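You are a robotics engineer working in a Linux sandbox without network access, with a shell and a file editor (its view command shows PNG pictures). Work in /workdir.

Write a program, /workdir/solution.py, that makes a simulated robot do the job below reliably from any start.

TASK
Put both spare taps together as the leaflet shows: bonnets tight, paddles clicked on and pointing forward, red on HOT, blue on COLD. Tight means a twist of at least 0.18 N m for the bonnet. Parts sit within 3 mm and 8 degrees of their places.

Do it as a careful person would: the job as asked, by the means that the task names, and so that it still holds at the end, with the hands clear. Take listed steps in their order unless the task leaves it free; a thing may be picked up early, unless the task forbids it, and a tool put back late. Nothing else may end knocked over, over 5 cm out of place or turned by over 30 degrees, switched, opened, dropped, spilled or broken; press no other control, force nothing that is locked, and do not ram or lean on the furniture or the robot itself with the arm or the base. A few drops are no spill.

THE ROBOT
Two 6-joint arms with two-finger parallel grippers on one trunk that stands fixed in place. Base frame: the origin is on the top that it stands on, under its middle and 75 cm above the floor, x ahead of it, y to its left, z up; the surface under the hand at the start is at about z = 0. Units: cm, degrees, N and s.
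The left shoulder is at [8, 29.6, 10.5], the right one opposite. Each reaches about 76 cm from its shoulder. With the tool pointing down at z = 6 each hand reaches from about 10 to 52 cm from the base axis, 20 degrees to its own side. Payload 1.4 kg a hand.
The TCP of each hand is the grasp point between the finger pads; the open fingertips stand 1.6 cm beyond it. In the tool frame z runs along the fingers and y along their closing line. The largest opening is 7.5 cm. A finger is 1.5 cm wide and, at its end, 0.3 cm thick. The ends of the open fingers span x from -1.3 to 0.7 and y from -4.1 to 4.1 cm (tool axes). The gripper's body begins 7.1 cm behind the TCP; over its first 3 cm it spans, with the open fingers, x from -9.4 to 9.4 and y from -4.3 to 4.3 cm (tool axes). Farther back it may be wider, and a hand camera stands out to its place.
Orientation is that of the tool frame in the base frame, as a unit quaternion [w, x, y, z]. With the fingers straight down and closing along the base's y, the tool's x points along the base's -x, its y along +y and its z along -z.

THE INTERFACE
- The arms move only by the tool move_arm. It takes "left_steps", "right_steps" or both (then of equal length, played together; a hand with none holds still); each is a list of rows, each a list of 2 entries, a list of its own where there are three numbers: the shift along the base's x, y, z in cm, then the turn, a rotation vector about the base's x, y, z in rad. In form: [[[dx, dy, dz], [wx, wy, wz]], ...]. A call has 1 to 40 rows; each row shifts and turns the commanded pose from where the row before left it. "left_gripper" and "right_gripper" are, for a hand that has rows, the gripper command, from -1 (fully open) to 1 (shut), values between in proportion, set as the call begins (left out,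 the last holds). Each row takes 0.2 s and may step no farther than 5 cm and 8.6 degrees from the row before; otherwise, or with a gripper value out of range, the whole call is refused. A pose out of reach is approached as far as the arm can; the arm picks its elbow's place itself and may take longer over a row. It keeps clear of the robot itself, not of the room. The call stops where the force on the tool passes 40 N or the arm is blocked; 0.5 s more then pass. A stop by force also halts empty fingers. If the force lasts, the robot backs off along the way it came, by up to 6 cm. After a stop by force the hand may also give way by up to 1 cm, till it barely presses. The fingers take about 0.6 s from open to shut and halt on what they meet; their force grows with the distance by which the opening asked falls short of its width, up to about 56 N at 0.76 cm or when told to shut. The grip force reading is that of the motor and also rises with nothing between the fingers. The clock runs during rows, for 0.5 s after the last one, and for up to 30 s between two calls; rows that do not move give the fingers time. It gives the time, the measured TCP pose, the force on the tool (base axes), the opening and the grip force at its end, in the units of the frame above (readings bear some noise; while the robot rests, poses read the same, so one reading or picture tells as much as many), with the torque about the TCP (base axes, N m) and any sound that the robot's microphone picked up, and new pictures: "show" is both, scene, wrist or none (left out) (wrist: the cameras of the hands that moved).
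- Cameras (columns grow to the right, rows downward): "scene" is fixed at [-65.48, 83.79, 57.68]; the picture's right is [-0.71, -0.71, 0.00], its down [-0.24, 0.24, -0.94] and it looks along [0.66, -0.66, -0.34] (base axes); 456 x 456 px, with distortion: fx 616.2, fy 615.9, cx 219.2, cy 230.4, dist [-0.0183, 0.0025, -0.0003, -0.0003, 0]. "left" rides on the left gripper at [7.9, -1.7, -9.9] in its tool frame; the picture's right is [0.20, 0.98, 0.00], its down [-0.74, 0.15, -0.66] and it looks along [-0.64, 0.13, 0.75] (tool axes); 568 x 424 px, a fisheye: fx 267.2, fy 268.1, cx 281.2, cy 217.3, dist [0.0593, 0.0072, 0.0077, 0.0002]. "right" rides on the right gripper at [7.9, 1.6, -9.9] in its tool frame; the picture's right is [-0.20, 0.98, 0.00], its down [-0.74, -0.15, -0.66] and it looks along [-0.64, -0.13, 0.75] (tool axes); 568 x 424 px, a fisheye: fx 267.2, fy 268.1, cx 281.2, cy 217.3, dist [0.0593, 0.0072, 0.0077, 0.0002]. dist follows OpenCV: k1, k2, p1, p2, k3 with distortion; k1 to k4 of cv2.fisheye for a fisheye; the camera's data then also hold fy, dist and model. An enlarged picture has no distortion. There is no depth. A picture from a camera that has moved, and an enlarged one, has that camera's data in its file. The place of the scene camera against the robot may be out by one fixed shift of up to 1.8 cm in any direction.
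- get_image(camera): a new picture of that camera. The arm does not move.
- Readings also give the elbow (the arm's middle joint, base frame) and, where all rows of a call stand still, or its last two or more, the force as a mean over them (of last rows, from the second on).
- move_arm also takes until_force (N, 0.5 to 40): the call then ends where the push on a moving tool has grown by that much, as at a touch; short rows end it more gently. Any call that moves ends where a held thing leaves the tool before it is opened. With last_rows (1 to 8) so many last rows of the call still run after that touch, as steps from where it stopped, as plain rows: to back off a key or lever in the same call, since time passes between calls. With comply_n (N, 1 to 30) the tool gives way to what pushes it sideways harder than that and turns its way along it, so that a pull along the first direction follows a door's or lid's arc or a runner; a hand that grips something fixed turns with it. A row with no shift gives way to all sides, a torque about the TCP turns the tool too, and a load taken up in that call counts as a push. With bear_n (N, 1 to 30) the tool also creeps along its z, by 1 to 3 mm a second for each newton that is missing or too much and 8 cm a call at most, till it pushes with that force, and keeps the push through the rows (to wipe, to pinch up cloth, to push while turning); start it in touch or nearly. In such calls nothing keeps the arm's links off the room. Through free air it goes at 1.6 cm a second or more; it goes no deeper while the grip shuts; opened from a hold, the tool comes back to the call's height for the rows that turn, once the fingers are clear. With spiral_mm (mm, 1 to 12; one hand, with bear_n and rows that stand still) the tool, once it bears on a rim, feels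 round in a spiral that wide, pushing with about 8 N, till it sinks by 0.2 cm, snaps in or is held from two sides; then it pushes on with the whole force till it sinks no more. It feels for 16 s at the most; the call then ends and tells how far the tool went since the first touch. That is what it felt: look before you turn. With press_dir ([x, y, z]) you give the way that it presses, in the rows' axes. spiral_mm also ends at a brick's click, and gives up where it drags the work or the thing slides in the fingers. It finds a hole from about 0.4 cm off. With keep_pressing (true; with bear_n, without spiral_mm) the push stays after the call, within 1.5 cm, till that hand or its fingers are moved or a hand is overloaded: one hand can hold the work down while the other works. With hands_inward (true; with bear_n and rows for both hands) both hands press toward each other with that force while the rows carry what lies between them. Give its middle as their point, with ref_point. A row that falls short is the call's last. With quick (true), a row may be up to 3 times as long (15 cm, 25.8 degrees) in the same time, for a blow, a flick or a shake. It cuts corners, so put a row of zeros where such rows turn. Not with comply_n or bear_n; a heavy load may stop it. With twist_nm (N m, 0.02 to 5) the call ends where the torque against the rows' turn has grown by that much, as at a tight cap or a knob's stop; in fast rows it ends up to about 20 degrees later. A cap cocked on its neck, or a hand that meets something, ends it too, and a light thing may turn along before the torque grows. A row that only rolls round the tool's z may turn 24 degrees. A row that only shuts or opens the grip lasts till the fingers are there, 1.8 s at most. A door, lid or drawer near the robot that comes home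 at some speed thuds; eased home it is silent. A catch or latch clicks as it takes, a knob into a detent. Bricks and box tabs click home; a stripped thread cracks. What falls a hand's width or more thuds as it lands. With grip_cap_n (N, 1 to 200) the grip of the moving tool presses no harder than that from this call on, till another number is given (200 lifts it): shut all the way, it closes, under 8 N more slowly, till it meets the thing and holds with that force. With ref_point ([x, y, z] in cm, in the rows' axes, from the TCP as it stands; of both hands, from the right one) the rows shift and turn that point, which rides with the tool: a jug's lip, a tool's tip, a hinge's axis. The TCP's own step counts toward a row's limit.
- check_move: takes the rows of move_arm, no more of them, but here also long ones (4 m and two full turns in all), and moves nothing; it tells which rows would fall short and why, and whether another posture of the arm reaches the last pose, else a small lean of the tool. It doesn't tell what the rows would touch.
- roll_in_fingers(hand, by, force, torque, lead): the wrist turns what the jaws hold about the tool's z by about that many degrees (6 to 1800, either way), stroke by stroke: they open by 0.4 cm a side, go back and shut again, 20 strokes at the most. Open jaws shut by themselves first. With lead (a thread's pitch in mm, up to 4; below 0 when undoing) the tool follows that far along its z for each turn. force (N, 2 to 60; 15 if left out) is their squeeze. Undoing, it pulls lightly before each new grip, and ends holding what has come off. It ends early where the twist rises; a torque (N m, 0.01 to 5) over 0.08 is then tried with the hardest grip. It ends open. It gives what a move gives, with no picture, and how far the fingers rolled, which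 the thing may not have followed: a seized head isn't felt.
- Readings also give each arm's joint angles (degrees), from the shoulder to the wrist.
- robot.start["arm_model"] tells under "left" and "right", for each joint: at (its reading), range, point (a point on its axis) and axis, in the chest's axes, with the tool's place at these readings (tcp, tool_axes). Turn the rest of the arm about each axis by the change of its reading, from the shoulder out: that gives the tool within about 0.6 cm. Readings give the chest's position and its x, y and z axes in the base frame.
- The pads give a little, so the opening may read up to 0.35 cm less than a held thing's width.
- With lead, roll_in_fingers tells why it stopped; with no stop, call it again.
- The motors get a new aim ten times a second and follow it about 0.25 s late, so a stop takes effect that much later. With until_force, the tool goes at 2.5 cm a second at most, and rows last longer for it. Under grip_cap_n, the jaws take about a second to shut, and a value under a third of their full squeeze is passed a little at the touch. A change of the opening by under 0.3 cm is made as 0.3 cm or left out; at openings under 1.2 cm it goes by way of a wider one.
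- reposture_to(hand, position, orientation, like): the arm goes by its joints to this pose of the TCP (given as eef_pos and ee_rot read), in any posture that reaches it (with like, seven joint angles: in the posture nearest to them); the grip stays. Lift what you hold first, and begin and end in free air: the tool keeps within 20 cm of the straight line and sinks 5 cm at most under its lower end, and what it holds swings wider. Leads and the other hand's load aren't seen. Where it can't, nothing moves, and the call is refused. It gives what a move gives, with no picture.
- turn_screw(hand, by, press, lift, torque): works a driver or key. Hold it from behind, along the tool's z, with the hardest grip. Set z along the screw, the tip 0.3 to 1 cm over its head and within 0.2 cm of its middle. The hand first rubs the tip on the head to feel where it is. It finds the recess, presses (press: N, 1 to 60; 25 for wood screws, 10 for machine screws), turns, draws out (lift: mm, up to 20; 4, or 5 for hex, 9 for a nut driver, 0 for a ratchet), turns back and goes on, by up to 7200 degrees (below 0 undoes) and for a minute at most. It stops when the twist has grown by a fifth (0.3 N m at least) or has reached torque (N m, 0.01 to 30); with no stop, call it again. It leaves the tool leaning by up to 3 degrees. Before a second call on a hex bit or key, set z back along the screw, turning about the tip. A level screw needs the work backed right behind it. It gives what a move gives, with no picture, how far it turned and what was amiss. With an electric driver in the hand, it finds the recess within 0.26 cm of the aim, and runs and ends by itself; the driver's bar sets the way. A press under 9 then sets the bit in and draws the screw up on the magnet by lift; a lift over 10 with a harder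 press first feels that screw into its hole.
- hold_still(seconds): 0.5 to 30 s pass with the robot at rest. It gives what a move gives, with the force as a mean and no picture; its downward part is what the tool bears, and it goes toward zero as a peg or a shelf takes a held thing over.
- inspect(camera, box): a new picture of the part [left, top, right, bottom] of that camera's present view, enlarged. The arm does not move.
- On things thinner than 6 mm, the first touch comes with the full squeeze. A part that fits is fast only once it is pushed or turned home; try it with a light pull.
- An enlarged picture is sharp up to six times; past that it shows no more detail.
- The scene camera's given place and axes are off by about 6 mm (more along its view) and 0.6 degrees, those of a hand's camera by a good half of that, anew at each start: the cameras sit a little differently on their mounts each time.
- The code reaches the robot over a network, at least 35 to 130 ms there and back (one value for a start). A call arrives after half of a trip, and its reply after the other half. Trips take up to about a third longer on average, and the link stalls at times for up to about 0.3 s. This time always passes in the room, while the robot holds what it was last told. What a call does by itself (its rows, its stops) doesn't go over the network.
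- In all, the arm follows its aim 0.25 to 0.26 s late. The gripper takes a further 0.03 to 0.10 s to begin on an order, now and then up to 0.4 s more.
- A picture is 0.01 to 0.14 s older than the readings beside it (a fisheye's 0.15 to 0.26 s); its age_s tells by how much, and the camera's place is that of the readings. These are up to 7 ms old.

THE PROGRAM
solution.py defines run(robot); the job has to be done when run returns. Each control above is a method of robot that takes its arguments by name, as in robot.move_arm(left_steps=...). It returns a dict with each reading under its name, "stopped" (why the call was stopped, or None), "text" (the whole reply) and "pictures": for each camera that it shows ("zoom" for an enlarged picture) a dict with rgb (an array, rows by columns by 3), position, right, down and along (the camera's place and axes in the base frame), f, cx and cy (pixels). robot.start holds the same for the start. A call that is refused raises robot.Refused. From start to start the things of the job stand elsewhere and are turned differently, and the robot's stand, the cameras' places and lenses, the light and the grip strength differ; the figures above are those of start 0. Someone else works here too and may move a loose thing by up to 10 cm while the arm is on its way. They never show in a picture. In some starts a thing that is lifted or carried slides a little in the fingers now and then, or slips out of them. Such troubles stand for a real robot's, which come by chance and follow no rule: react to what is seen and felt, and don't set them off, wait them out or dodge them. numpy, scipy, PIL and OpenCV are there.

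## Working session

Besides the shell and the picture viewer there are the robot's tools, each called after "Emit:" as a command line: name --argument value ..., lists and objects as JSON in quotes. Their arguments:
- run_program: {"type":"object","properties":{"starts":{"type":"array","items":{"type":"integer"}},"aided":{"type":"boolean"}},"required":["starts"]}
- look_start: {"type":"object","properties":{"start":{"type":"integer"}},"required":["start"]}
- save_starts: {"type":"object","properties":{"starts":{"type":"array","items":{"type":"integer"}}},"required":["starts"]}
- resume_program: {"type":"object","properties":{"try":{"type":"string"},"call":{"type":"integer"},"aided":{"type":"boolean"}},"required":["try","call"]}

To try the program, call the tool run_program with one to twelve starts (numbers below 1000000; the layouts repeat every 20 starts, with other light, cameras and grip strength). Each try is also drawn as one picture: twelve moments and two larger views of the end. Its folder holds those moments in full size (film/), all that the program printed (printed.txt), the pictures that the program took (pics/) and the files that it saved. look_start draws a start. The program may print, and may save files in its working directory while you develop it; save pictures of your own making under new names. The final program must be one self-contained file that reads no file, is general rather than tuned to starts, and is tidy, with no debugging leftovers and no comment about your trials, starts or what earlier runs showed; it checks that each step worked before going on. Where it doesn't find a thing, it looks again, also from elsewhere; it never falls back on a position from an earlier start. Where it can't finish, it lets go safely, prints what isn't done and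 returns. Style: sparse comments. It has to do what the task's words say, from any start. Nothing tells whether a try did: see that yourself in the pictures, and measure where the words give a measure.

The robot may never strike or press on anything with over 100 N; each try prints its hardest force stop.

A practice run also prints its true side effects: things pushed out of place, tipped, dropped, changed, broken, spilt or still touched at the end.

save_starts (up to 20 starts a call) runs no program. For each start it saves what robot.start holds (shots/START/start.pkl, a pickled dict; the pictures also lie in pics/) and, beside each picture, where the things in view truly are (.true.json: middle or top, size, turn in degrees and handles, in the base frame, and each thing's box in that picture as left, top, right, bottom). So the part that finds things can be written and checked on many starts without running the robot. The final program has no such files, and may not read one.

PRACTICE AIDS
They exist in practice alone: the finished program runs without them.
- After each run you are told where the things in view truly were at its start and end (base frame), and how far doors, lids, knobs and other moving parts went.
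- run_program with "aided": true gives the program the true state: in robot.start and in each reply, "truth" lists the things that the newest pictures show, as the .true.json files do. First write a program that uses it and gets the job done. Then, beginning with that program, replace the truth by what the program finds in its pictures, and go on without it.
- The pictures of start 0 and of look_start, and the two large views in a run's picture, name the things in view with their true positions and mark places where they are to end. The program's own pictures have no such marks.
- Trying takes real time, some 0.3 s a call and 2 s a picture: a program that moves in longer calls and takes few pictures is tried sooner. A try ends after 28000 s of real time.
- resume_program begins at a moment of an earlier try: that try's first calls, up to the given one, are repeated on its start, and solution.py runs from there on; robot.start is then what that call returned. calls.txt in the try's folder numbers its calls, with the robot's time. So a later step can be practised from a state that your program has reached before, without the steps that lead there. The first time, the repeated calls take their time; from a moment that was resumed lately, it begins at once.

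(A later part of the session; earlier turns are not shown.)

```bash
cd /workdir && cat src/g_plan.py; cat dev.py build.py ed.py
```

```text
# ---------------------------------------------------------------- planning

HOVER = 4.5
RELAY = 1.0
PITCHES = np.array([0, 15, -15, 30, -31, 46]) * DEG
FINGERTIP = np.array([(0.68, 0, 1.55), (-0.58, 0, 1.55)])
# A pose G of an arm with a part held in it: to pick that up, to fit it on a tap, or to put it down.
Step = collections.namedtuple("Step", "cost arm G held tap source", defaults=(None, None))


class Router:
    """Finds clear paths."""

    def __init__(self, scene):
        self.scene = scene

    def route(self, arm, goal, opening):
        """A clear path to a pose, as low as the things on the way allow."""
        start, points, fingers = arm.pose, self.scene.obstacles(), finger_sweep(0.0, round(opening, 1))
        load, hang = [], 1.7
        if arm.held:
            load, hang = arm.held.solids, max(hang, apply(arm.held.T, arm.held.kind.skin)[:, 2].max())
        ends = [self.scene.room(arm, T, points, fingers, load) for T in (start, goal)]
        for margin, tuck, level in itertools.product((1.0, 0.3), (0, 6, -5, 12), (6.3, 9, 12.3)):
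            path = self.lifted(arm, start, goal, level + hang, tuck)
            needed = [min(margin, *(end - 0.1 + 0.15 * margin * norm(T[:2, 3] - E[:2, 3]) for end, E in zip(ends, (start, goal))))
                      for T in path]
            if path and all(self.scene.room(arm, T, points, fingers, load) >= n for T, n in zip(path, needed)):
                if arm.spares_itself(path):
                    return path
        raise Trouble(f"the {arm.name} arm finds no clear way")

    def lifted(self, arm, start, goal, z, tuck):
        """The arc between two poses, raised toward a height as far as the arm reaches, and tucked in halfway."""
        arc, path = [start] + arm.arc(start, goal), []
        if norm(goal[:2, 3] - start[:2, 3]) < 2.5 and not tuck:
            z = 0.0
        for i, T in enumerate(arc):
            bulge = np.sin(np.pi * i / (len(arc) - 1)) ** 2
            T = arm.unpolar(arm.polar(T) - bulge * np.r_[0, tuck, 0, 0, 0, 8 * DEG * (tuck > 0), 0])
            rises = np.r_[np.arange(z - T[2, 3], 0, -0.8), 0, -0.4, -1, -2]
            T = next((U for U in (shifted(T, d * UP) for d in rises) if arm.reaches(U, DEG)), None)
            if T is None:
                return []
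            path.append(T)
        return between(start, path[0]) + path[1:] + between(path[-1], goal)

    def lookout(self, arm, point, roll=0.0):
        """A pose from which the hand's camera sees a point clear of the fingers."""
        yaw, points = heading(point - arm.base) + roll, self.scene.obstacles()
        for pitch, z in itertools.product(np.array([0, 12, 24, 36]) * DEG, (16, 14)):
            R = tool_turn(yaw, pitch)
            lens = R @ arm.drawn_mount[:3, 3]
            reach = (z + lens[2]) * np.tan(pitch + 20 * DEG)
            c = arm.polar(pose(R, np.r_[point[:2] - reach * np.array([np.cos(yaw), np.sin(yaw)]) - lens[:2], z]))
            T = arm.unpolar(np.r_[c[0], max(c[1], 20.5), c[2:]])
            if c[1] < 31 and arm.reaches(T) and self.scene.room(arm, T, points, finger_sweep(0.0, 7.5)) > 1:
                return T
        return None


def holds(thing, yaws):
    """The ways to hold a resting part: tool poses, each with the part in the tool's axes and a cost."""
    kind, T = thing.kind, thing.T
    lean = angle(T[:3, 2], UP)
    standing = np.sin(lean) < 0.5
    if not kind.round:
        level = T[:3, :3] @ turn([0, 0 if lean < 1 else -kind.leans[1], 0])
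        frames = [(T, level @ turn(np.pi * UP), 0.0), (T, level, 1.5)]
    elif standing:
        frames = [(pose(turn(yaw * UP) @ turn([0, np.pi * (lean > 1), 0]), T[:3, 3]), turn(yaw * UP), 0.0) for yaw in yaws]
    else:
        ends = [(T[:3, 2], T[:3, 3])] + [(-T[:3, 2], apply(T, kind.height * UP))] * kind.shape.wiry
        frames = []
        for (axis, foot), s in itertools.product(ends, (1, -1)):
            level = turn(heading(s * axis) * UP)
            frames.append((pose(level @ turn([0, s * angle(axis, UP), 0]), foot), level, 0.0))
    for (T, level, cost), pitch in itertools.product(frames, PITCHES):
        R = level @ tool_turn(0, pitch)
        anchor = (0.5 * np.sin(pitch) * standing - 0.25 * (cost > 0), 0, 1.15)
        G = pose(R, apply(T, kind.grips[int(lean > 0.8)] * UP) - R @ anchor)
        yield G, Thing(kind, inv(G) @ T), cost + abs(pitch) / (20 * DEG)


def simplest(steps):
    """The best of the Steps that steps(relays) gives, with no more relays than it takes to get an easy one."""
    found = []
    for relays in range(4):
        found += filter(None, steps(relays))
        if found and (relays or min(step.cost for step in found) < 5):
            return min(found, key=lambda step: step.cost)
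    raise Trouble("no way found to get the part onto a tap")


class Plan:
    """Finds how a part gets onto one of some taps, by way of as few places to put it down as possible."""

    def __init__(self, scene, arms, kind, taps, source=None, setbacks=0):
        self.scene, self.arms, self.kind, self.taps = scene, arms, kind, taps
        self.least = 0.1 if setbacks < 4 else -0.05
        self.whim, self.dice = min(0.6 * setbacks, 2.0), np.random.default_rng(setbacks)
        self.points = scene.obstacles(skip=source)
        self.blocks = scene.blocks()
        self.fingers = finger_sweep(kind.width, kind.gape)
        self.known = {}

    def remembered(self, find, arm, thing, relays):
        key = (find.__name__, arm, relays, *np.round(thing.T[:3].ravel() * 12))
            self.known[key] = find(arm, thing, relays)

    def strain(self, arm, G):
        """How far a pose lies from the arm's comfort; infinite out of reach. After setbacks, chance varies the choice."""
        p = G[:3, 3] - arm.base
        radius, roll = np.hypot(*p[:2]), abs(wrap(yaw_of(G) - heading(p)))
        if radius > 56 or not arm.reaches(G):
            return np.inf
        stretch = max(radius - 32, 20 - radius, 0) / 8
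        return 0.5 * roll + 3 * max(roll - 100 * DEG, 0) + stretch + self.whim * self.dice.random()

    def squeeze(self, arm, G, rise):
        """How tight the straight way down to a pose is; infinite where it is barred or out of reach."""
        tips = apply(G, np.vstack([FINGERTIP + [0, y * self.kind.gape / 2, 0] for y in (1, -1)]))
        room = (tips[:, 2] - self.scene.floor(tips)).min() + 0.6
        if room < 0.66 or not arm.reaches(shifted(G, rise * UP)):
            return np.inf
        for up in (0, rise / 2, rise):
            room = min(room, self.scene.room(arm, shifted(G, up * UP), self.points, self.fingers))
            if room < self.least:
                return np.inf
        return 5 * max(0.65 - room, 0)

    def cheapest(self, options, price, more=0.05):
        """The best Step that price makes of the options. Each begins with its cost so far; more is sure to be added."""
        best = None
        for cost, *option in sorted(options, key=lambda option: option[0]):
            if cost >= (best.cost - more if best else np.inf):
                break
            step = price(cost, *option)
            if step and step.cost < (best.cost if best else np.inf):
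                if self.spared(step):
                    best = step
        return best

    def spared(self, step):
        return step.arm.spares_itself([shifted(step.G, HOVER * UP), step.G][step.tap is not None:])

    def pickup(self, arm, thing, relays):
        """The best grasp of a resting part, with one arm or (None) either."""
        def price(cost, arm, G, held):
            own = clearance(apply(held.T, self.kind.skin), finger_sweep(self.kind.width + 0.05, self.kind.gape))
            if own < -0.04 or not (relays or self.remembered(self.onward, arm, held, 0)):
                return None
            tips = apply(G, FINGERTIP)
            lift = max(0.0, self.scene.floor(thing.middle) + 0.15 - tips[:, 2].min()) if thing.T[2, 2] < 0.9 else 0.0
            G, held = shifted(G, lift * UP), Thing(self.kind, inv(shifted(G, lift * UP)) @ G @ held.T)
            cost += self.squeeze(arm, G, HOVER)
            onward = cost < np.inf and self.remembered(self.onward, arm, held, relays)
            if not onward:
                return None
            eyes = [apply(G, arm.drawn_mount[:3, 3]) + up * UP for up in (0, HOVER)]
            unseen = sum(hidden(thing.middle[None], eye, self.blocks, 0.6)[0] for eye in eyes)
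            return Step(cost + onward.cost + 3 * unseen, arm, G, held, source=thing)

        options = []
        for hand in [arm] if arm else self.arms:
            yaws = heading(thing.middle - hand.base) + np.arange(-120, 121, 15) * DEG
            options += [(cost + self.strain(hand, G), hand, G, held) for G, held, cost in holds(thing, yaws)]
        return self.cheapest(options, price, 0.3 + (RELAY + 2) * relays)

    def onward(self, arm, held, relays):
        return self.putdown(arm, held, relays) if relays else self.fitting(arm, held)

    def fitting(self, arm, held):
        """The best pose that holds a part over a tap, at the height where it is let go."""
        def price(cost, G, name):
            rise = self.kind.entry + 0.7 - self.kind.release
            cost += self.squeeze(arm, shifted(G, 0.3 * UP), rise - 0.3)
            return Step(cost, arm, G, held, name)

        options = []
        for name in self.taps:
            seat = self.scene.seat(self.kind, name, self.kind.release)
            yaws = heading(seat[:3, 3] - arm.base) + np.pi + np.arange(-90, 91, 15) * DEG if self.kind.round else [0]
            for G in (seat @ pose(turn(yaw * UP)) @ inv(held.T) for yaw in yaws):
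                if G[2, 2] < -np.cos(22 * DEG):
                    options.append((1.6 * self.strain(arm, G), G, name))
        return self.cheapest(options, price)

    def spots(self):
        """Free places on the board, the roomiest first."""
        x, y = np.meshgrid(np.arange(-10, 9, 1.0), np.arange(-26, 26.1, 1.0))
        keep = ((x > -9) | (np.abs(y) > 7)) & (np.maximum(np.abs(x) + 2, np.abs(y) - 3) > 7)
        spots = apply(self.scene.board, np.c_[x[keep], y[keep], np.full(keep.sum(), BOARD_TOP)])
        room = cKDTree(self.points[self.points[:, 2] > 0.6, :2]).query(spots[:, :2])[0] - self.kind.radius
        chosen = []
        for i in np.argsort(-room):
            if room[i] > 1.0 and min(norm(spots[i] - arm.base) for arm in self.arms) > 22 and all(norm(spots[i] - spot) > 3.9 for spot, _ in chosen):
                chosen.append((spots[i], 0.3 * max(3.5 - room[i], 0)))
        return chosen

    def rests(self, arm, held):
        """The ways to put a held part down: a cost, the tool's pose, and the part as it will rest."""
        kind = self.kind
        for lean in {*kind.leans, *(-kind.leans * kind.round)}:
            posture = turn([0, lean, 0])
            R = posture @ held.T[:3, :3].T
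            pitch = pitch_of(pose(R))
            short = np.clip(pitch, PITCHES.min(), PITCHES.max() + 3 * DEG) - pitch
            if abs(short) > kind.topple:
                continue
            for (spot, cost), yaw in itertools.product(self.spots, np.arange(0, 360, 30) * DEG):
                spin = turn(yaw * UP)
                G = kind.resting(spin @ R @ turn([0, -short, 0]) @ held.T[:3, :3], spot) @ inv(held.T)
                plain = kind.round and abs(np.sin(lean)) < 0.1
                rest = Thing(kind, kind.resting(posture if plain else spin @ posture, spot))
                reach = min(norm(spot - self.scene.tap(name)[:3, 3]) for name in self.taps)
                yield cost + self.strain(arm, G) + reach / 25 + abs(short) / kind.topple + (abs(lean) > 0.1), G, rest

    def putdown(self, arm, held, relays):
        """A good place to put a held part down, from which it gets on with one relay less (any place, at -1)."""
        def price(cost, G, rest):
            onward = relays < 0 or self.remembered(self.pickup, None, rest, relays - 1)
            return onward and Step(cost + RELAY + getattr(onward, "cost", 0) + self.squeeze(arm, G, HOVER), arm, G, held)

        return self.cheapest(self.rests(arm, held), price, RELAY + 1.0)

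# ---------------------------------------------------------------- DEV
import pickle, time, traceback
np.set_printoptions(precision=2, suppress=True, linewidth=200)
LOG = []
TRACE = open("trace.txt", "w"); BLOB = open("blob.bin", "wb")
NOW = {"t": 0.0, "calls": 0, "job": None}
def say(*a):
    TRACE.write(f"[{len(LOG) - 1} c{NOW['calls']} {NOW['t']:.0f}s] " + " ".join(f"{x:.2f}" if isinstance(x, float) else str(x) for x in a) + "\n"); TRACE.flush()
_print = print
def print(*a, **k):
    say("PRINT", *a); _print(f"{NOW['t']:.0f}s", *[str(x)[:90] for x in a], **k)
def _pack(reply):
    r = dict(reply); pics = {}
    for k, p in (r.get("pictures") or {}).items():
        p = dict(p); png = cv2.imencode(".png", np.ascontiguousarray(p.pop("rgb")), [cv2.IMWRITE_PNG_COMPRESSION, 1])[1]
        p["at"] = (BLOB.tell(), len(png)); BLOB.write(png.tobytes()); BLOB.flush(); pics[k] = p
    r["pictures"] = pics
    return r
_call = Link.call
def _logged(self, name, **k):
    if not LOG: LOG.append(("start", {}, _pack(self.robot.start)))
    NOW["calls"] += 1
    try:
        r = _call(self, name, **k)
    except Trouble as e:
        LOG.append(("refused", k, {"why": str(e), "pictures": {}})); say("REFUSED", e); raise
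    LOG.append((name, k, _pack(r)))
    NOW["t"] = self.last["time_s"]
    if r.get("stopped") or r.get("heard"): say("  stop/heard:", str(r.get("stopped"))[:70], r.get("heard"))
    return r
Link.call = _logged
def note(tag, **k):
    LOG.append(("note", dict(k, tag=tag), {"pictures": {}}))
_view = Arm.view
def _noted(self, picture, T=None):
    v = _view(self, picture, T)
    if picture is not self.lens:
        v.index = len(LOG) - 1
        LOG[-1][2]["view"] = dict(arm=self.name, T=v.T.copy(), tool=self.pose, x=self.x.copy(), opening=self.opening, q=self.joints, read=self.read_pose, t=self.link.last['time_s'], held=self.held and (self.held.kind.name, self.held.T.copy()), state=NOW["job"] and _state(NOW["job"], False), drawn=[])
    return v
Arm.view = _noted
def _draw(view, name, T):
    LOG[view.index][2]["view"]["drawn"].append((name, T.copy()))
_see = Calibration.see_board
def _seen(self, arm, view, shape, blocks=(), guess=None):
    before = view.T.copy(); ok = _see(self, arm, view, shape, blocks, guess)
    e = gap(before @ inv(arm.mount()), arm.pose); ag = view.agreement(shape, self.board, blocks)
    LOG[view.index][2]["view"].update(T=view.T.copy(), tool=arm.pose, x=arm.x.copy(), board=self.board, ok=ok, moved=e, support=ag.mean(), n=len(ag))
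    say("  board", view.index, arm.name, ok, float(ag.mean()), len(ag), "moved mm/deg", e[:3] * 10, e[3:] / DEG)
    return ok
Calibration.see_board = _seen
def _pack_thing(t): return t and (t.kind.name, t.T.copy(), t.score, t.evidence, t.trust, t.misses)
def _unpack_thing(p):
    if not p: return None
    t = Thing(KINDS[p[0]], p[1], p[2], p[3]); t.trust, t.misses = p[4:]; return t
def _state(job, full=True):
    s = dict(place=job.calibration.place.copy(), things=[_pack_thing(t) for t in job.scene.things], fitted={n: [k.name for k in l] for n, l in job.scene.fitted.items()}, hob=job.scene.holder_on_board.copy())
    if full:
        s.update(x=[a.x for a in job.arms], held=[_pack_thing(a.held) for a in job.arms], shut=[a.shut for a in job.arms], P=job.calibration.P, tight=job.tight, calls=NOW["calls"],
                 last={k: v for k, v in job.link.last.items() if k != "pictures"}, start=NOW["start"], sweeps=job.sweeps, lost=job.lost)
    return s
def _restore(job, s):
    job.calibration.place = s["place"]; job.scene.things = [_unpack_thing(t) for t in s["things"]]; job.scene.holder_on_board = s["hob"]
    job.scene.fitted = {n: [KINDS[k] for k in l] for n, l in s["fitted"].items()}
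    if "x" in s:
        job.calibration.P = s["P"]; job.tight = s["tight"]; job.sweeps = s["sweeps"]; job.lost = s["lost"]; job.link.last.update(s["last"]); NOW["calls"] = s["calls"]
        for a, x, h, sh in zip(job.arms, s["x"], s["held"], s["shut"]): a.x, a.held, a.shut = x, _unpack_thing(h), sh; job.sightings[a] = 5
def _lean(T): return round(float(angle(T[:3, 2], UP) / DEG))
def _desc(t): return t and f"{t.kind.name} {t.middle} lean {_lean(t.T)} yaw {heading(t.T[:3, 0] if abs(t.T[2, 2]) > .5 else t.T[:3, 2]) / DEG:.0f} sc {t.score:.2f}"
def _wrap(owner, name, before=None, after=None):
    f = owner[name] if isinstance(owner, dict) else getattr(owner, name)
    def g(*a, **k):
        if before: before(*a, **k)
        r = f(*a, **k)
        if after: after(r, *a, **k)
        return r
    if isinstance(owner, dict): owner[name] = g
    else: setattr(owner, name, g)
_G = globals()
def _ck(job, action, *a):
    NOW["job"] = job; pickle.dump(_state(job), open(f"ck{NOW['calls']}.pkl", "wb")); say("==== insist", action.__name__, [getattr(x, "name", x) for x in a if not isinstance(x, np.ndarray)])
_wrap(Job, "insist", _ck)
_wrap(Job, "survey", None, lambda r, job, *a, **k: [say("  map", _desc(t), "trust", round(t.trust)) for t in job.scene.things])
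def _step(s): return f"{s.arm.name} cost {s.cost:.1f} G {s.G[:3, 3]} yaw {yaw_of(s.G) / DEG:.0f} pitch {pitch_of(s.G) / DEG:.0f} {s.tap or ''}"
_wrap(Job, "choose", None, lambda r, *a, **k: say(" choose", _step(r), _desc(r.source)))
_wrap(Job, "insert", lambda job, step: say(" insert", _step(step)))
_wrap(Job, "put_down", lambda job, step: say(" put_down", _step(step)))
_wrap(Job, "recover", lambda job: say(" recover"))
_wrap(Job, "search", lambda job, kind, *a: say(" search", kind.name))
def _after_relocate(r, view, scene, thing, reach):
    say("  relocate", view.index, _desc(r), r and (r.middle - thing.middle) * 10); _draw(view, thing.kind.name, (r or thing).T)
_wrap(_G, "relocate", None, _after_relocate)
def _after_sight(r, view, scene, *a):
    for t in r: _draw(view, t.kind.name, t.T)
    say("  sight", view.index, "; ".join(f"{t.kind.name} {t.score:.2f}" for t in r))
_wrap(_G, "sight", None, _after_sight)
def _before_held(view, arm, *a, **k): NOW["held"] = arm.held.T.copy()
def _after_held(r, view, arm, *a, **k):
    T = arm.held.T; d = gap(pose(p=apply(NOW["held"], arm.held.kind.middle)) @ pose(NOW["held"][:3, :3]), pose(p=arm.held.middle) @ pose(T[:3, :3]))
    say("  held", view.index, r, float(arm.held.score), "open", arm.opening, "mid", arm.held.middle, "moved", (arm.held.middle - apply(NOW["held"], arm.held.kind.middle)) * 10, rotvec(T[:3, :3] @ NOW["held"][:3, :3].T) / DEG); _draw(view, arm.held.kind.name, arm.pose @ T)
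_wrap(_G, "find_held", _before_held, _after_held)
def _after_tap(r, view, scene, name, tap, *a):
    arm = next(a for a in NOW["job"].arms if a.name == LOG[view.index][2]["view"]["arm"])
    if r is None:
        say("  tap", view.index, name, "NONE"); _draw(view, "tap", tap); return
    say("  tap", view.index, name, "moved", (r - tap)[:3, 3] * 10, "part", arm.held and (inv(r) @ arm.pose @ arm.held.T)[:3, 3] * 10, "lean", arm.held and (arm.pose @ arm.held.T)[:2, 2] / DEG); _draw(view, "tap", r)
_wrap(_G, "find_tap", None, _after_tap)
def _after_bonnet(r, view, scene, name, tap):
    say("  bonnet", view.index, name, "moved", (r[0] - tap)[:3, 3] * 10, "height", float(r[1])); _draw(view, "tap", r[0]); _draw(view, "bonnet", shifted(r[0], r[1] * UP))
_wrap(_G, "find_bonnet", None, _after_bonnet)
def _after_on(r, view, scene, kind, name, tap):
    say("  on_tap", view.index, r and ((inv(tap) @ r.T)[:3, 3], round(float(r.score), 2), "lean", _lean(r.T), "yaw", round(float(heading(-(inv(tap) @ r.T)[:3, 0]) / DEG), 1)))
    if r: _draw(view, kind.name, r.T)
_wrap(_G, "find_on_tap", None, _after_on)
_wrap(Arm, "lower", None, lambda r, arm, *a, **k: say("  lower left", float(r), "z", float(arm.pose[2, 3]), "F", arm.reading("contact_force")))
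_wrap(Arm, "close", None, lambda r, arm, *a, **k: say("  close", arm.opening, arm.reading("finger_force"), "F", arm.reading("contact_force")))
def resume(robot, path):
    s = pickle.load(open(path, "rb")); NOW["start"] = s["start"]
    class R: start = s["start"]
    job = Job(R); job.link.robot = robot; _restore(job, s); NOW["job"] = job
    LOG.append(("start", {}, _pack(s["start"])))
    job.calibrate = lambda: None; first = job.survey
    def survey(*a, **k): job.survey = first
    if s["things"] or any(s["fitted"].values()): job.survey = survey
    return job
def dev_run(body, robot):
    t0 = time.time(); c0 = time.process_time(); NOW["start"] = robot.start
    try:
        body(robot)
    except Exception:
        say(traceback.format_exc()); _print(traceback.format_exc()[-600:])
    finally:
        print("real", round(time.time() - t0), "cpu", round(time.process_time() - c0), "calls", NOW["calls"])
        pickle.dump(LOG, open("log.pkl", "wb"))
import sys,glob
s=''.join(open(f).read() for f in sorted(glob.glob('/workdir/src/[a-z]_*.py')))
if len(sys.argv)>1:
    s+=open('/workdir/dev.py').read()
    if sys.argv[1]!='dev': s+='\n'+open(sys.argv[1]).read()
    s+='\n_run = run\ndef run(robot): dev_run(_run, robot)\n'
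compile(s,'solution.py','exec'); open('/workdir/solution.py','w').write(s); print(s.count('\n'),'lines')
def sub(path, a, b, n=1):
    path='/workdir/src/'+[f for f in __import__('os').listdir('/workdir/src') if f.startswith(path)][0] if len(path)==1 else path
    s=open(path).read(); assert s.count(a)>=1,(path,a); open(path,'w').write(s.replace(a,b,n))
```

```bash
cd /workdir && cat src/h_job.py
```

```text
# ---------------------------------------------------------------- looking round

FRAMES = ([88, 2, 296, 210], [272, 2, 480, 210])


class Explorer:
    """Moves the arms about, keeps them calibrated, and finds the parts."""

    def __init__(self, robot):
        self.link = Link(robot)
        self.arms = [Arm(self.link, name) for name in ("right", "left")]
        self.calibration = Calibration(self.arms)
        self.scene = Scene(self.calibration)
        self.router = Router(self.scene)
        self.sightings = {arm: 0 for arm in self.arms}
        self.sweeps = 0
        self.lost = None  # where a part that has gone missing was last

    def perch(self, arm, swing, radius=21.0, z=16.0, roll=0):
        """An upright pose, swung by so many degrees toward the other arm."""
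        return arm.unpolar(np.r_[-arm.side * swing * DEG, radius, z, roll * DEG, 0, 0, 0])

    def park(self, arm):
        goal = self.perch(arm, -10, z=14.5)
        if norm(arm.pose[:3, 3] - goal[:3, 3]) > 3:
            arm.move(self.router.route(arm, goal, arm.opening))

    def travel(self, arm, goal, opening=None):
        for other in self.arms:
            if other is not arm:
                self.park(other)
        arm.move(self.router.route(arm, goal, max(arm.opening, opening or 0)), rest=2, opening=opening)

    def learn(self, arm):
        """Corrects the arm's model by a look at the board."""
        self.calibration.forget_nudge(arm)
        view, landmarks = arm.look(), self.scene.landmarks()
        blocks = arm.load
        see = functools.partial(self.calibration.see_board, arm, view, landmarks, blocks)
        if any(self.sightings.values()):
            settled = self.sightings[arm] > 1
            fitted = (settled and see()) or see(swivel(view, landmarks, self.scene.board, 22 if settled else 45, blocks))
        else:
            match, guess = find_labels(view, (28, -5), (12, 35))
            if match < 0.5:
                return False
            self.calibration.place = np.r_[guess[:2, 3], heading(guess[:3, 0])]
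            fitted = see(guess)
        self.sightings[arm] += fitted
        self.follow_holder(view, blocks)
        return fitted

    def follow_holder(self, view, blocks):
        """Finds the holder anew if its labels are not where they were."""
        labels, holder = Shape([LABELS]), self.scene.holder
        agreement = view.agreement(labels, holder, blocks + self.scene.blocks()[1:])
        if len(agreement) > 90 and agreement.mean() < 0.3:
            match, guess = find_labels(view, holder[:2, 3], (12, 12))
            if match > 0.5:
                T = fit([view], labels, guess, [0.5, 0.5, 0.001, 0.001, 0.001, 0.05], (6, 4, 3, 2), blocks)[0]
                self.scene.holder_on_board = inv(self.scene.board) @ T

    def check_camera(self, arm):
        """Finds how the camera sits on the hand, with the table behind the open fingers."""
        for swing in (-10, 10, -25, 25):
            arm.move(arm.arc(arm.pose, self.perch(arm, swing, z=14.5)), rest=2, opening=7.5)
            views = [arm.look()] + [arm.zoom(apply(arm.pose, (0, s * 3.75, 0.3)), 2.4) for s in (1, -1)]
            if self.calibration.see_fingers(arm, views) > 0.4:
                return
        raise Trouble(f"the {arm.name} camera does not show the fingers")

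    def find_board(self):
        for arm in self.arms:
            for swing in (45, 20, 65, -5, -25):
                arm.move(arm.arc(arm.pose, self.perch(arm, swing)), rest=2)
                if self.learn(arm):
                    return
            arm.move(arm.arc(arm.pose, self.perch(arm, -10, z=14.5)))
        raise Trouble("the tap holder is nowhere to be seen")

    def calibrate(self):
        if not any(self.sightings.values()):
            for arm in self.arms:
                self.check_camera(arm)
            self.find_board()
        for arm in self.arms:
            x, y, _ = apply(self.scene.holder, (-3.5, 0, 0))
            point = np.array([x, np.clip(y, arm.base[1] - 26, arm.base[1] + 26), 0])
            for roll in (0, 35, -35, 15, -15, 50, -50):
                goal = self.router.lookout(arm, point, roll * DEG) if self.sightings[arm] < 3 else None
                if goal is not None:
                    self.travel(arm, goal)
                    self.learn(arm)
        self.calibration.fix_board()

    def sweep(self, cells, least):
        """Yields enlarged views till they have covered the cells, as far as the cameras can."""
        options, roll = [], (0, 30, -30, 55, -55)[self.sweeps % 5]
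        self.sweeps += 1
        for arm, swing, radius in itertools.product(self.arms, range(-45, 91, 15), (20.5, 28)):
            T = self.perch(arm, swing, radius, 16 if radius < 25 else 14.5, roll)
            if arm.reaches(T) and self.scene.room(arm, T, self.scene.obstacles(), finger_sweep(0.0, 7.5)) > 1:
                view = arm.view(arm.lens, T)
                uv = view.project(cells)
                shown = ~hidden(cells, view.eye, view.blocks + self.scene.blocks(), 0.4)
                options.append((arm, T, [shown & np.all((uv > np.add(f[:2], 12)) & (uv < np.subtract(f[2:], 12)), 1) for f in FRAMES]))
        unseen, chosen = np.ones(len(cells), bool), []
        while options:
            arm, T, covers = max(options, key=lambda option: (np.any(option[2], 0) & unseen).sum())
            frames = [f for f, cover in zip(FRAMES, covers) if (cover & unseen).sum() >= least]
            if not frames:
                break
            chosen.append((arm, T, frames))
            unseen &= ~np.any(covers, 0)
        chosen.sort(key=lambda c: (-c[0].side, c[0].polar(c[1])[0]))
        for arm, T, frames in chosen:
            self.travel(arm, T, 7.5)
            self.learn(arm)
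            for frame in frames:
                yield arm.enlarge(frame)

    def zone(self, beyond=0):
        """Points a little above the board and the table round it."""
        x, y = np.meshgrid(np.arange(-15 - beyond, 13.5, 1.5), np.arange(-33 - beyond, 41 + beyond, 1.5))
        cells = apply(self.scene.board, np.c_[x.ravel(), y.ravel(), np.zeros(x.size)])
        cells[:, 2] = self.scene.floor(cells) + 0.8
        return cells[~self.scene.on_robot(cells) & ((cells[:, 2] < PLATE_TOP) | (beyond > 0))]

    def survey(self, cells, least, wanted=None, count=0):
        """Maps the parts among the cells, or stops when it knows of so many of a wanted kind."""
        for view in self.sweep(cells, least):
            for thing in sight(view, self.scene, wanted):
                self.scene.enter(thing, close=False)
            if wanted and len(self.scene.likeliest(wanted, count)) == count:
                return

    def glance(self, arm, point):
        """Brings the map up to date round a point below the hand."""
        view = arm.zoom(point, 5.5)
        view.blocks += arm.load
        for thing in sight(view, self.scene):
            if thing.score > thing.kind.least + 0.05:
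                self.scene.enter(thing, close=True)

    def relocate(self, arm, thing, reach):
        """Measures a part below the hand anew. One that has gone is struck off the map."""
        seen = relocate(arm.zoom(thing.middle, thing.kind.radius + reach + 0.6), self.scene, thing, reach)
        if seen is None:
            self.scene.things.remove(thing)
            self.lost = thing.middle
            raise Trouble(f"the {thing.kind.name} is not where it was")
        thing.T = seen.T


# ---------------------------------------------------------------- the job

class Job(Explorer):
    def __init__(self, robot):
        super().__init__(robot)
        self.tight = set()
        self.setbacks = 0

    def lacking(self, kind):
        taps = {"red paddle": ["HOT"], "blue paddle": ["COLD"]}.get(kind.name, TAPS)
        return [name for name in taps if kind not in self.scene.fitted[name]]

    def plan(self, kind, source=None):
        return Plan(self.scene, self.arms, kind, self.lacking(kind), source, self.setbacks)

    def choose(self, things, arm=None):
        plans = [(self.plan(thing.kind, thing), thing) for thing in things]
        try:
            return simplest(lambda relays: [plan.pickup(arm, thing, relays) for plan, thing in plans])
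        except Trouble:
            for thing in things:
                thing.misses += 2
            raise

    def take(self, kind):
        """Picks up the part of a kind that is easiest to get onto a tap."""
        _, arm, G, _, _, thing = self.choose(self.scene.likeliest(kind, len(self.lacking(kind))))
        self.travel(arm, shifted(G, HOVER * UP), kind.gape)
        self.learn(arm)
        self.glance(arm, thing.middle)
        near = [t for t in self.scene.things if t.kind is kind and norm(t.middle - thing.middle) < 0.8 + kind.radius / 2]
        if not near:
            raise Trouble(f"what looked like a {kind.name} is something else")
        thing = near[0]
        self.relocate(arm, thing, 0.5)
        _, _, G, held, _, _ = self.choose([thing], arm)
        if np.abs(gap(arm.pose, shifted(G, HOVER * UP)) * [1, 1, 1, 8, 8, 8]).max() > 1:
            self.travel(arm, shifted(G, HOVER * UP))
            self.learn(arm)
        grasp = inv(thing.T) @ G
        thing.misses += 1
        arm.move(between(arm.pose, shifted(G, 3.2 * UP)) + [shifted(G, 2 * UP)])
        self.relocate(arm, thing, 0.4)
        self.grasp(arm, thing.T @ grasp, held)
        self.scene.things.remove(thing)
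        self.lift(arm)

    def reach_down(self, arm, G, kind):
        """Lowers the open fingers round a part and shuts them. Gives how the tool then stands off its aim."""
        if arm.lower([shifted(G, 1.3 * UP), G], 5) > 0.45:
            raise Trouble(f"something is in the way of the fingers at the {kind.name}")
        arm.settle(G, 0.12)
        miss = gap(arm.pose, G)
        arm.close(kind.force)
        if not arm.grips(kind):
            raise Trouble(f"the fingers missed the {kind.name}")
        return miss

    def grasp(self, arm, G, held):
        dx, _, dz = self.reach_down(arm, G, held.kind)[:3]
        arm.held = Thing(held.kind, shifted(held.T, (dx, 0, dz)))

    def lift(self, arm):
        find_held(arm.eye_load(), arm, lifted=False)
        arm.rise(HOVER)

    def put_down(self, step):
        arm, kind, T = step.arm, step.held.kind, step.G @ step.held.T
        spot = self.scene.grounded(apply(T, kind.middle))
        self.travel(arm, shifted(step.G, HOVER * UP))
        self.learn(arm)
        self.glance(arm, spot)
        if any(norm((t.middle - spot)[:2]) < t.kind.radius / 2 + kind.radius + 0.5 for t in self.scene.things):
            raise Trouble(f"the place for the {kind.name} is taken")
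        find_held(arm.eye_load(), arm, lifted=True)
        G = T @ inv(arm.held.T)
        if not arm.grips(kind) or arm.lower([shifted(G, 3 * UP), shifted(G, 0.8 * UP), shifted(G, -0.15 * UP)], 3) > 1.5:
            raise Trouble(f"the {kind.name} could not be put down")
        arm.open(kind.gape)
        if abs(T[2, 2]) > 0.9 and kind.round:
            T = kind.resting(align(T[:3, 2], UP * T[2, 2]) @ T[:3, :3], spot)
        self.scene.enter(Thing(kind, T, evidence=200), close=True)
        arm.rise(HOVER)

    def sight_tap(self, arm, name, tap):
        """Measures the held part and the tap below it in one view. Gives the tap's pose."""
        kind = arm.held.kind
        low, high = apply(tap, 5.8 * UP), apply(arm.pose @ arm.held.T, kind.middle * [1, 1, 2])
        view = arm.zoom((low + high) / 2, 0.36 * norm(high - low) + 1.6)
        if not (arm.grips(kind) and find_held(view, arm, lifted=True)):
            arm.held.misses += 2
            raise Trouble(f"the {kind.name} does not sit in the fingers as it should")
        tap = find_tap(view, self.scene, name, shifted(tap, -tap[2, 3] * UP), arm.load)
        if tap is None:
            raise Trouble(f"the {name} tap is not to be seen")
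        return tap

    def insert(self, step):
        """Brings the held part over its tap, by sight, lowers it till it is guided, and lets go."""
        arm, kind, name = step.arm, step.held.kind, step.tap
        turned = (inv(self.scene.tap(name)) @ step.G @ step.held.T)[:3, :3]
        # A hand's camera is least sure of depth, so further tries go a little nearer and farther.
        aside = (0, 0.15, -0.15)[arm.held.misses % 3] * tool_turn(yaw_of(step.G))[:, 0]

        def over(height):
            return shifted(tap @ pose(turned, height * UP) @ inv(arm.held.T), aside)

        def guided():
            T = inv(tap) @ arm.pose @ arm.held.T
            return T[2, 3] < kind.release + 0.35 and angle(T[:3, 2], UP) < 10 * DEG

        tap = self.scene.tap(name)
        start = over(kind.entry + 0.7)
        self.travel(arm, arm.headroom(start, 1.2) if kind.round else shifted(start, 3.0 * arm.side * start[:3, 1]))
        self.learn(arm)
        tap = self.sight_tap(arm, name, self.scene.tap(name))
        arm.move(arm.line(over(kind.entry + 0.45)) + [over(kind.aim)])
        arm.settle(over(kind.aim))
        for tolerance in (0.055, 0.07, 0.085, 0.1) if kind.round else ():
            tap = self.sight_tap(arm, name, tap)
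            miss = gap(over(kind.aim) @ arm.held.T, arm.pose @ arm.held.T)
            if norm(miss[:2]) < tolerance and norm(miss[3:5]) < 2 * DEG:
                break
            arm.move(arm.line(over(kind.aim)))
        goal = over(kind.release - 0.2)
        arm.lower([over(kind.aim - 0.25), shifted(goal, max(0, RIM + 0.15 - apply(goal, FINGERTIP)[:, 2].min()) * UP)])
        for _ in range(2):
            if kind.firm and not guided():
                arm.play([], rest=3, bear_n=8, spiral_mm=3.5, press_dir=[0, 0, -1])
        find_held(arm.eye_load(), arm, lifted=True, blocks=self.scene.mouth(name, tap))
        if not guided():
            arm.held.misses += 1
            raise Trouble(f"the {kind.name} did not go onto the {name} tap")
        if not kind.round:
            self.click(arm)
        self.lost = tap[:3, 3]
        arm.open(kind.gape)
        arm.rise(max(2.5, kind.entry + 0.7 - kind.release))
        if not self.check_tap(arm, kind, name):
            raise Trouble(f"the {kind.name} is not on the {name} tap")

    def click(self, arm):
        """Presses a paddle till it snaps on, and tries it with a light pull."""
        for force in (20, 30):
            heard = arm.move([shifted(arm.pose, -d * UP) for d in np.arange(0.3, 2.2, 0.3)], rest=0, until_force=force).get("heard")
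            low = arm.pose
            arm.move([shifted(low, d * UP) for d in np.arange(0.2, 1.3, 0.2)], rest=0, until_force=10)
            if arm.pose[2, 3] < low[2, 3] + 0.6 and ("snap" in str(heard) or force > 20):
                return
        arm.held.misses += 1
        raise Trouble("the paddle did not click on")

    def check_tap(self, arm, kind, name):
        """Looks for a part on the tap below the hand. Books it if it sits well, else takes it off again."""
        tap = self.scene.tap(name)
        view = arm.zoom(apply(tap, (-kind.middle[0], 0, 7.8 + (not kind.round))), kind.radius + 1.4)
        found = find_tap(view, self.scene, name, tap, placed(self.scene.seat(kind, name, kind.release), kind.shape.solids))
        tap = found if found is not None and kind.round else tap
        seen = find_on_tap(view, self.scene, kind, name, tap)
        if seen is None:
            return False
        self.lost = None
        if (inv(tap) @ seen.T)[2, 3] < kind.release + 0.4 and angle(seen.T[:3, 2], UP) < 10 * DEG:
            self.scene.fitted[name].append(kind)
            return True
        R = tool_turn(yaw_of(arm.pose))
        G = pose(R, apply(seen.T, kind.grips[0] * UP) - 1.15 * R[:, 2])
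        G = shifted(G, max(0, RIM + 0.15 - apply(G, FINGERTIP)[:, 2].min()) * UP)
        self.lost = tap[:3, 3]
        self.grasp(arm, G, Thing(kind, pose(align(R.T @ seen.T[:3, 2], R.T @ seen.T[:3, 2] * [1, 0, 1])) @ inv(G) @ seen.T))
        self.lost, arm.held.misses = None, 3
        self.lift(arm)
        return True

    def visit(self, name, kind, roll=0.0):
        """Brings the nearer hand over a tap, opened for a kind of part. Gives its arm."""
        foot = self.scene.tap(name)[:3, 3]
        arm = min(self.arms, key=lambda arm: norm(foot - arm.base))
        self.travel(arm, arm.headroom(pose(tool_turn(heading(foot - arm.base) + roll), foot + 10.5 * UP), 2.0), kind.gape)
        self.learn(arm)
        return arm

    def screw(self, name):
        """Turns a bonnet down its thread, stroke by stroke, and tightens it."""
        kind = KINDS["bonnet"]
        arm = self.visit(name, kind, 100 * DEG)
        swing = heading(self.scene.tap(name)[:3, 3] - arm.base)

        def measure():
            return find_bonnet(arm.zoom(apply(tap, 7.4 * UP), 2.9), self.scene, name, tap)

        def grasp(roll):
            return pose(tool_turn(swing + roll * DEG), apply(tap, (height + 2.6) * UP))

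        def stroke(degrees, step, sink=0.0):
            n = int(abs(degrees) / step) + 1
            return [shifted(about(tap, -degrees * t * DEG * UP) @ arm.pose, -sink * t * UP) for t in np.arange(1, n + 1) / n]

        tap = self.scene.tap(name)
        tap, height = measure()
        arm.lower([shifted(grasp(100), 1.8 * UP), grasp(100)], 6)
        for _ in range(9):
            tap, height = measure()
            arm.settle(grasp(100), 0.08)
            arm.close(kind.force)
            if not arm.grips(kind):
                raise Trouble(f"the fingers missed the {name} bonnet")
            if height > 6.62:
                stopped = arm.move(stroke(200, 7), rest=0, bear_n=6, twist_nm=0.25)["stopped"]
            else:
                stopped = arm.move(stroke(200, 7, 0.16), rest=0, twist_nm=0.15)["stopped"]
            arm.open(kind.gape)
            arm.move(arm.arc(arm.pose, grasp(40 if stopped else 100)))
            if stopped:
                break
        else:
            raise Trouble(f"the {name} bonnet does not run home")
        tap, height = measure()
        arm.settle(grasp(40), 0.08)
        arm.close(45)
        if height > kind.seat + 0.2:
            arm.move(stroke(-60, 7))
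            raise Trouble(f"the {name} bonnet binds above its seat")
        stops = [bool(arm.move(stroke(45, 2.5), rest=0, twist_nm=0.45)["stopped"]) for _ in range(2)]
        arm.open(kind.gape)
        arm.rise(3.5)
        if not all(stops):
            raise Trouble(f"the {name} bonnet is not tight yet")
        self.tight.add(name)

    def search(self, kind):
        """Looks for a missing part round where it was last; if none is left on the map, all over."""
        taps, cells = self.lacking(kind), self.zone(9)
        lost, self.lost = self.lost, None
        if len(self.scene.likeliest(kind, 2)) >= len(taps):
            return
        if lost is not None:
            for name in taps:
                if norm((self.scene.tap(name)[:3, 3] - lost)[:2]) < 4 and self.check_tap(self.visit(name, kind), kind, name):
                    return
            self.survey(cells[norm((cells - lost)[:, :2]) < 15], 5, kind, len(taps))
        if not self.scene.likeliest(kind, 1):
            self.survey(cells, 4, kind, 1)
        if not self.scene.likeliest(kind, 1):
            if not any(self.check_tap(self.visit(name, kind), kind, name) for name in taps):
                for thing in self.scene.things:
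                    thing.misses = 0
                raise Trouble(f"no {kind.name} is to be had")

    def fit(self, kind):
        """Gets one more part of a kind onto a tap."""
        lacking = self.lacking(kind)
        for _ in range(14):
            arm = next((arm for arm in self.arms if arm.held), None)
            if arm:
                plan = self.plan(kind)
                step = simplest(lambda relays: [plan.onward(arm, arm.held, relays if arm.held.misses < 3 and relays < 3 else -1)])
                (self.insert if step.tap else self.put_down)(step)
            elif self.lost is not None or not self.scene.likeliest(kind, 1):
                self.search(kind)
            else:
                self.take(kind)
            if self.lacking(kind) != lacking:
                return
        raise Trouble(f"the {kind.name} does not get to a tap")

    def recover(self):
        """Frees the hands after a step went wrong. A part that is still held stays so."""
        for arm in self.arms:
            if arm.held:
                arm.play([], rest=5)
                if not arm.grips(arm.held.kind):
                    self.lost, arm.held = arm.pose[:3, 3], None
            if arm.shut and not arm.held:
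                arm.open(arm.opening + 1.3)
            if arm.pose[2, 3] < 12:
                arm.play(arm.rows(arm.line(arm.headroom(arm.pose, HOVER))))

    def insist(self, action, *arguments):
        for self.setbacks in range(12):
            try:
                if self.setbacks:
                    self.recover()
                return action(*arguments)
            except Trouble as trouble:
                print(f"{trouble}; trying again")
        raise Trouble("too many setbacks")

    def assemble(self):
        self.insist(self.calibrate)
        self.insist(self.survey, self.zone(), 8)
        for kind in KINDS.values():
            while self.lacking(kind):
                self.insist(self.fit, kind)
                for name in TAPS:
                    if KINDS["bonnet"] in self.scene.fitted[name] and name not in self.tight:
                        self.insist(self.screw, name)

    def leave(self):
        """Puts down whatever is still held and takes the hands away."""
        self.recover()
        for arm in self.arms:
            if arm.held:
                plan = Plan(self.scene, self.arms, arm.held.kind, TAPS, setbacks=self.setbacks)
                self.put_down(simplest(lambda relays: [plan.putdown(arm, arm.held, -1)]))
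            self.park(arm)

    def undone(self):
        missing = [f"{kind.name} on {name}" for kind in KINDS.values() for name in self.lacking(kind)]
        return missing + [f"bonnet tight on {name}" for name in TAPS if name not in self.tight]


def run(robot):
    job = Job(robot)
    for stage in (job.assemble, functools.partial(job.insist, job.leave)):
        try:
            stage()
        except Trouble as trouble:
            print(f"giving up: {trouble}")
    print("not done: " + ", ".join(job.undone()) if job.undone() else "both taps are put together")
```

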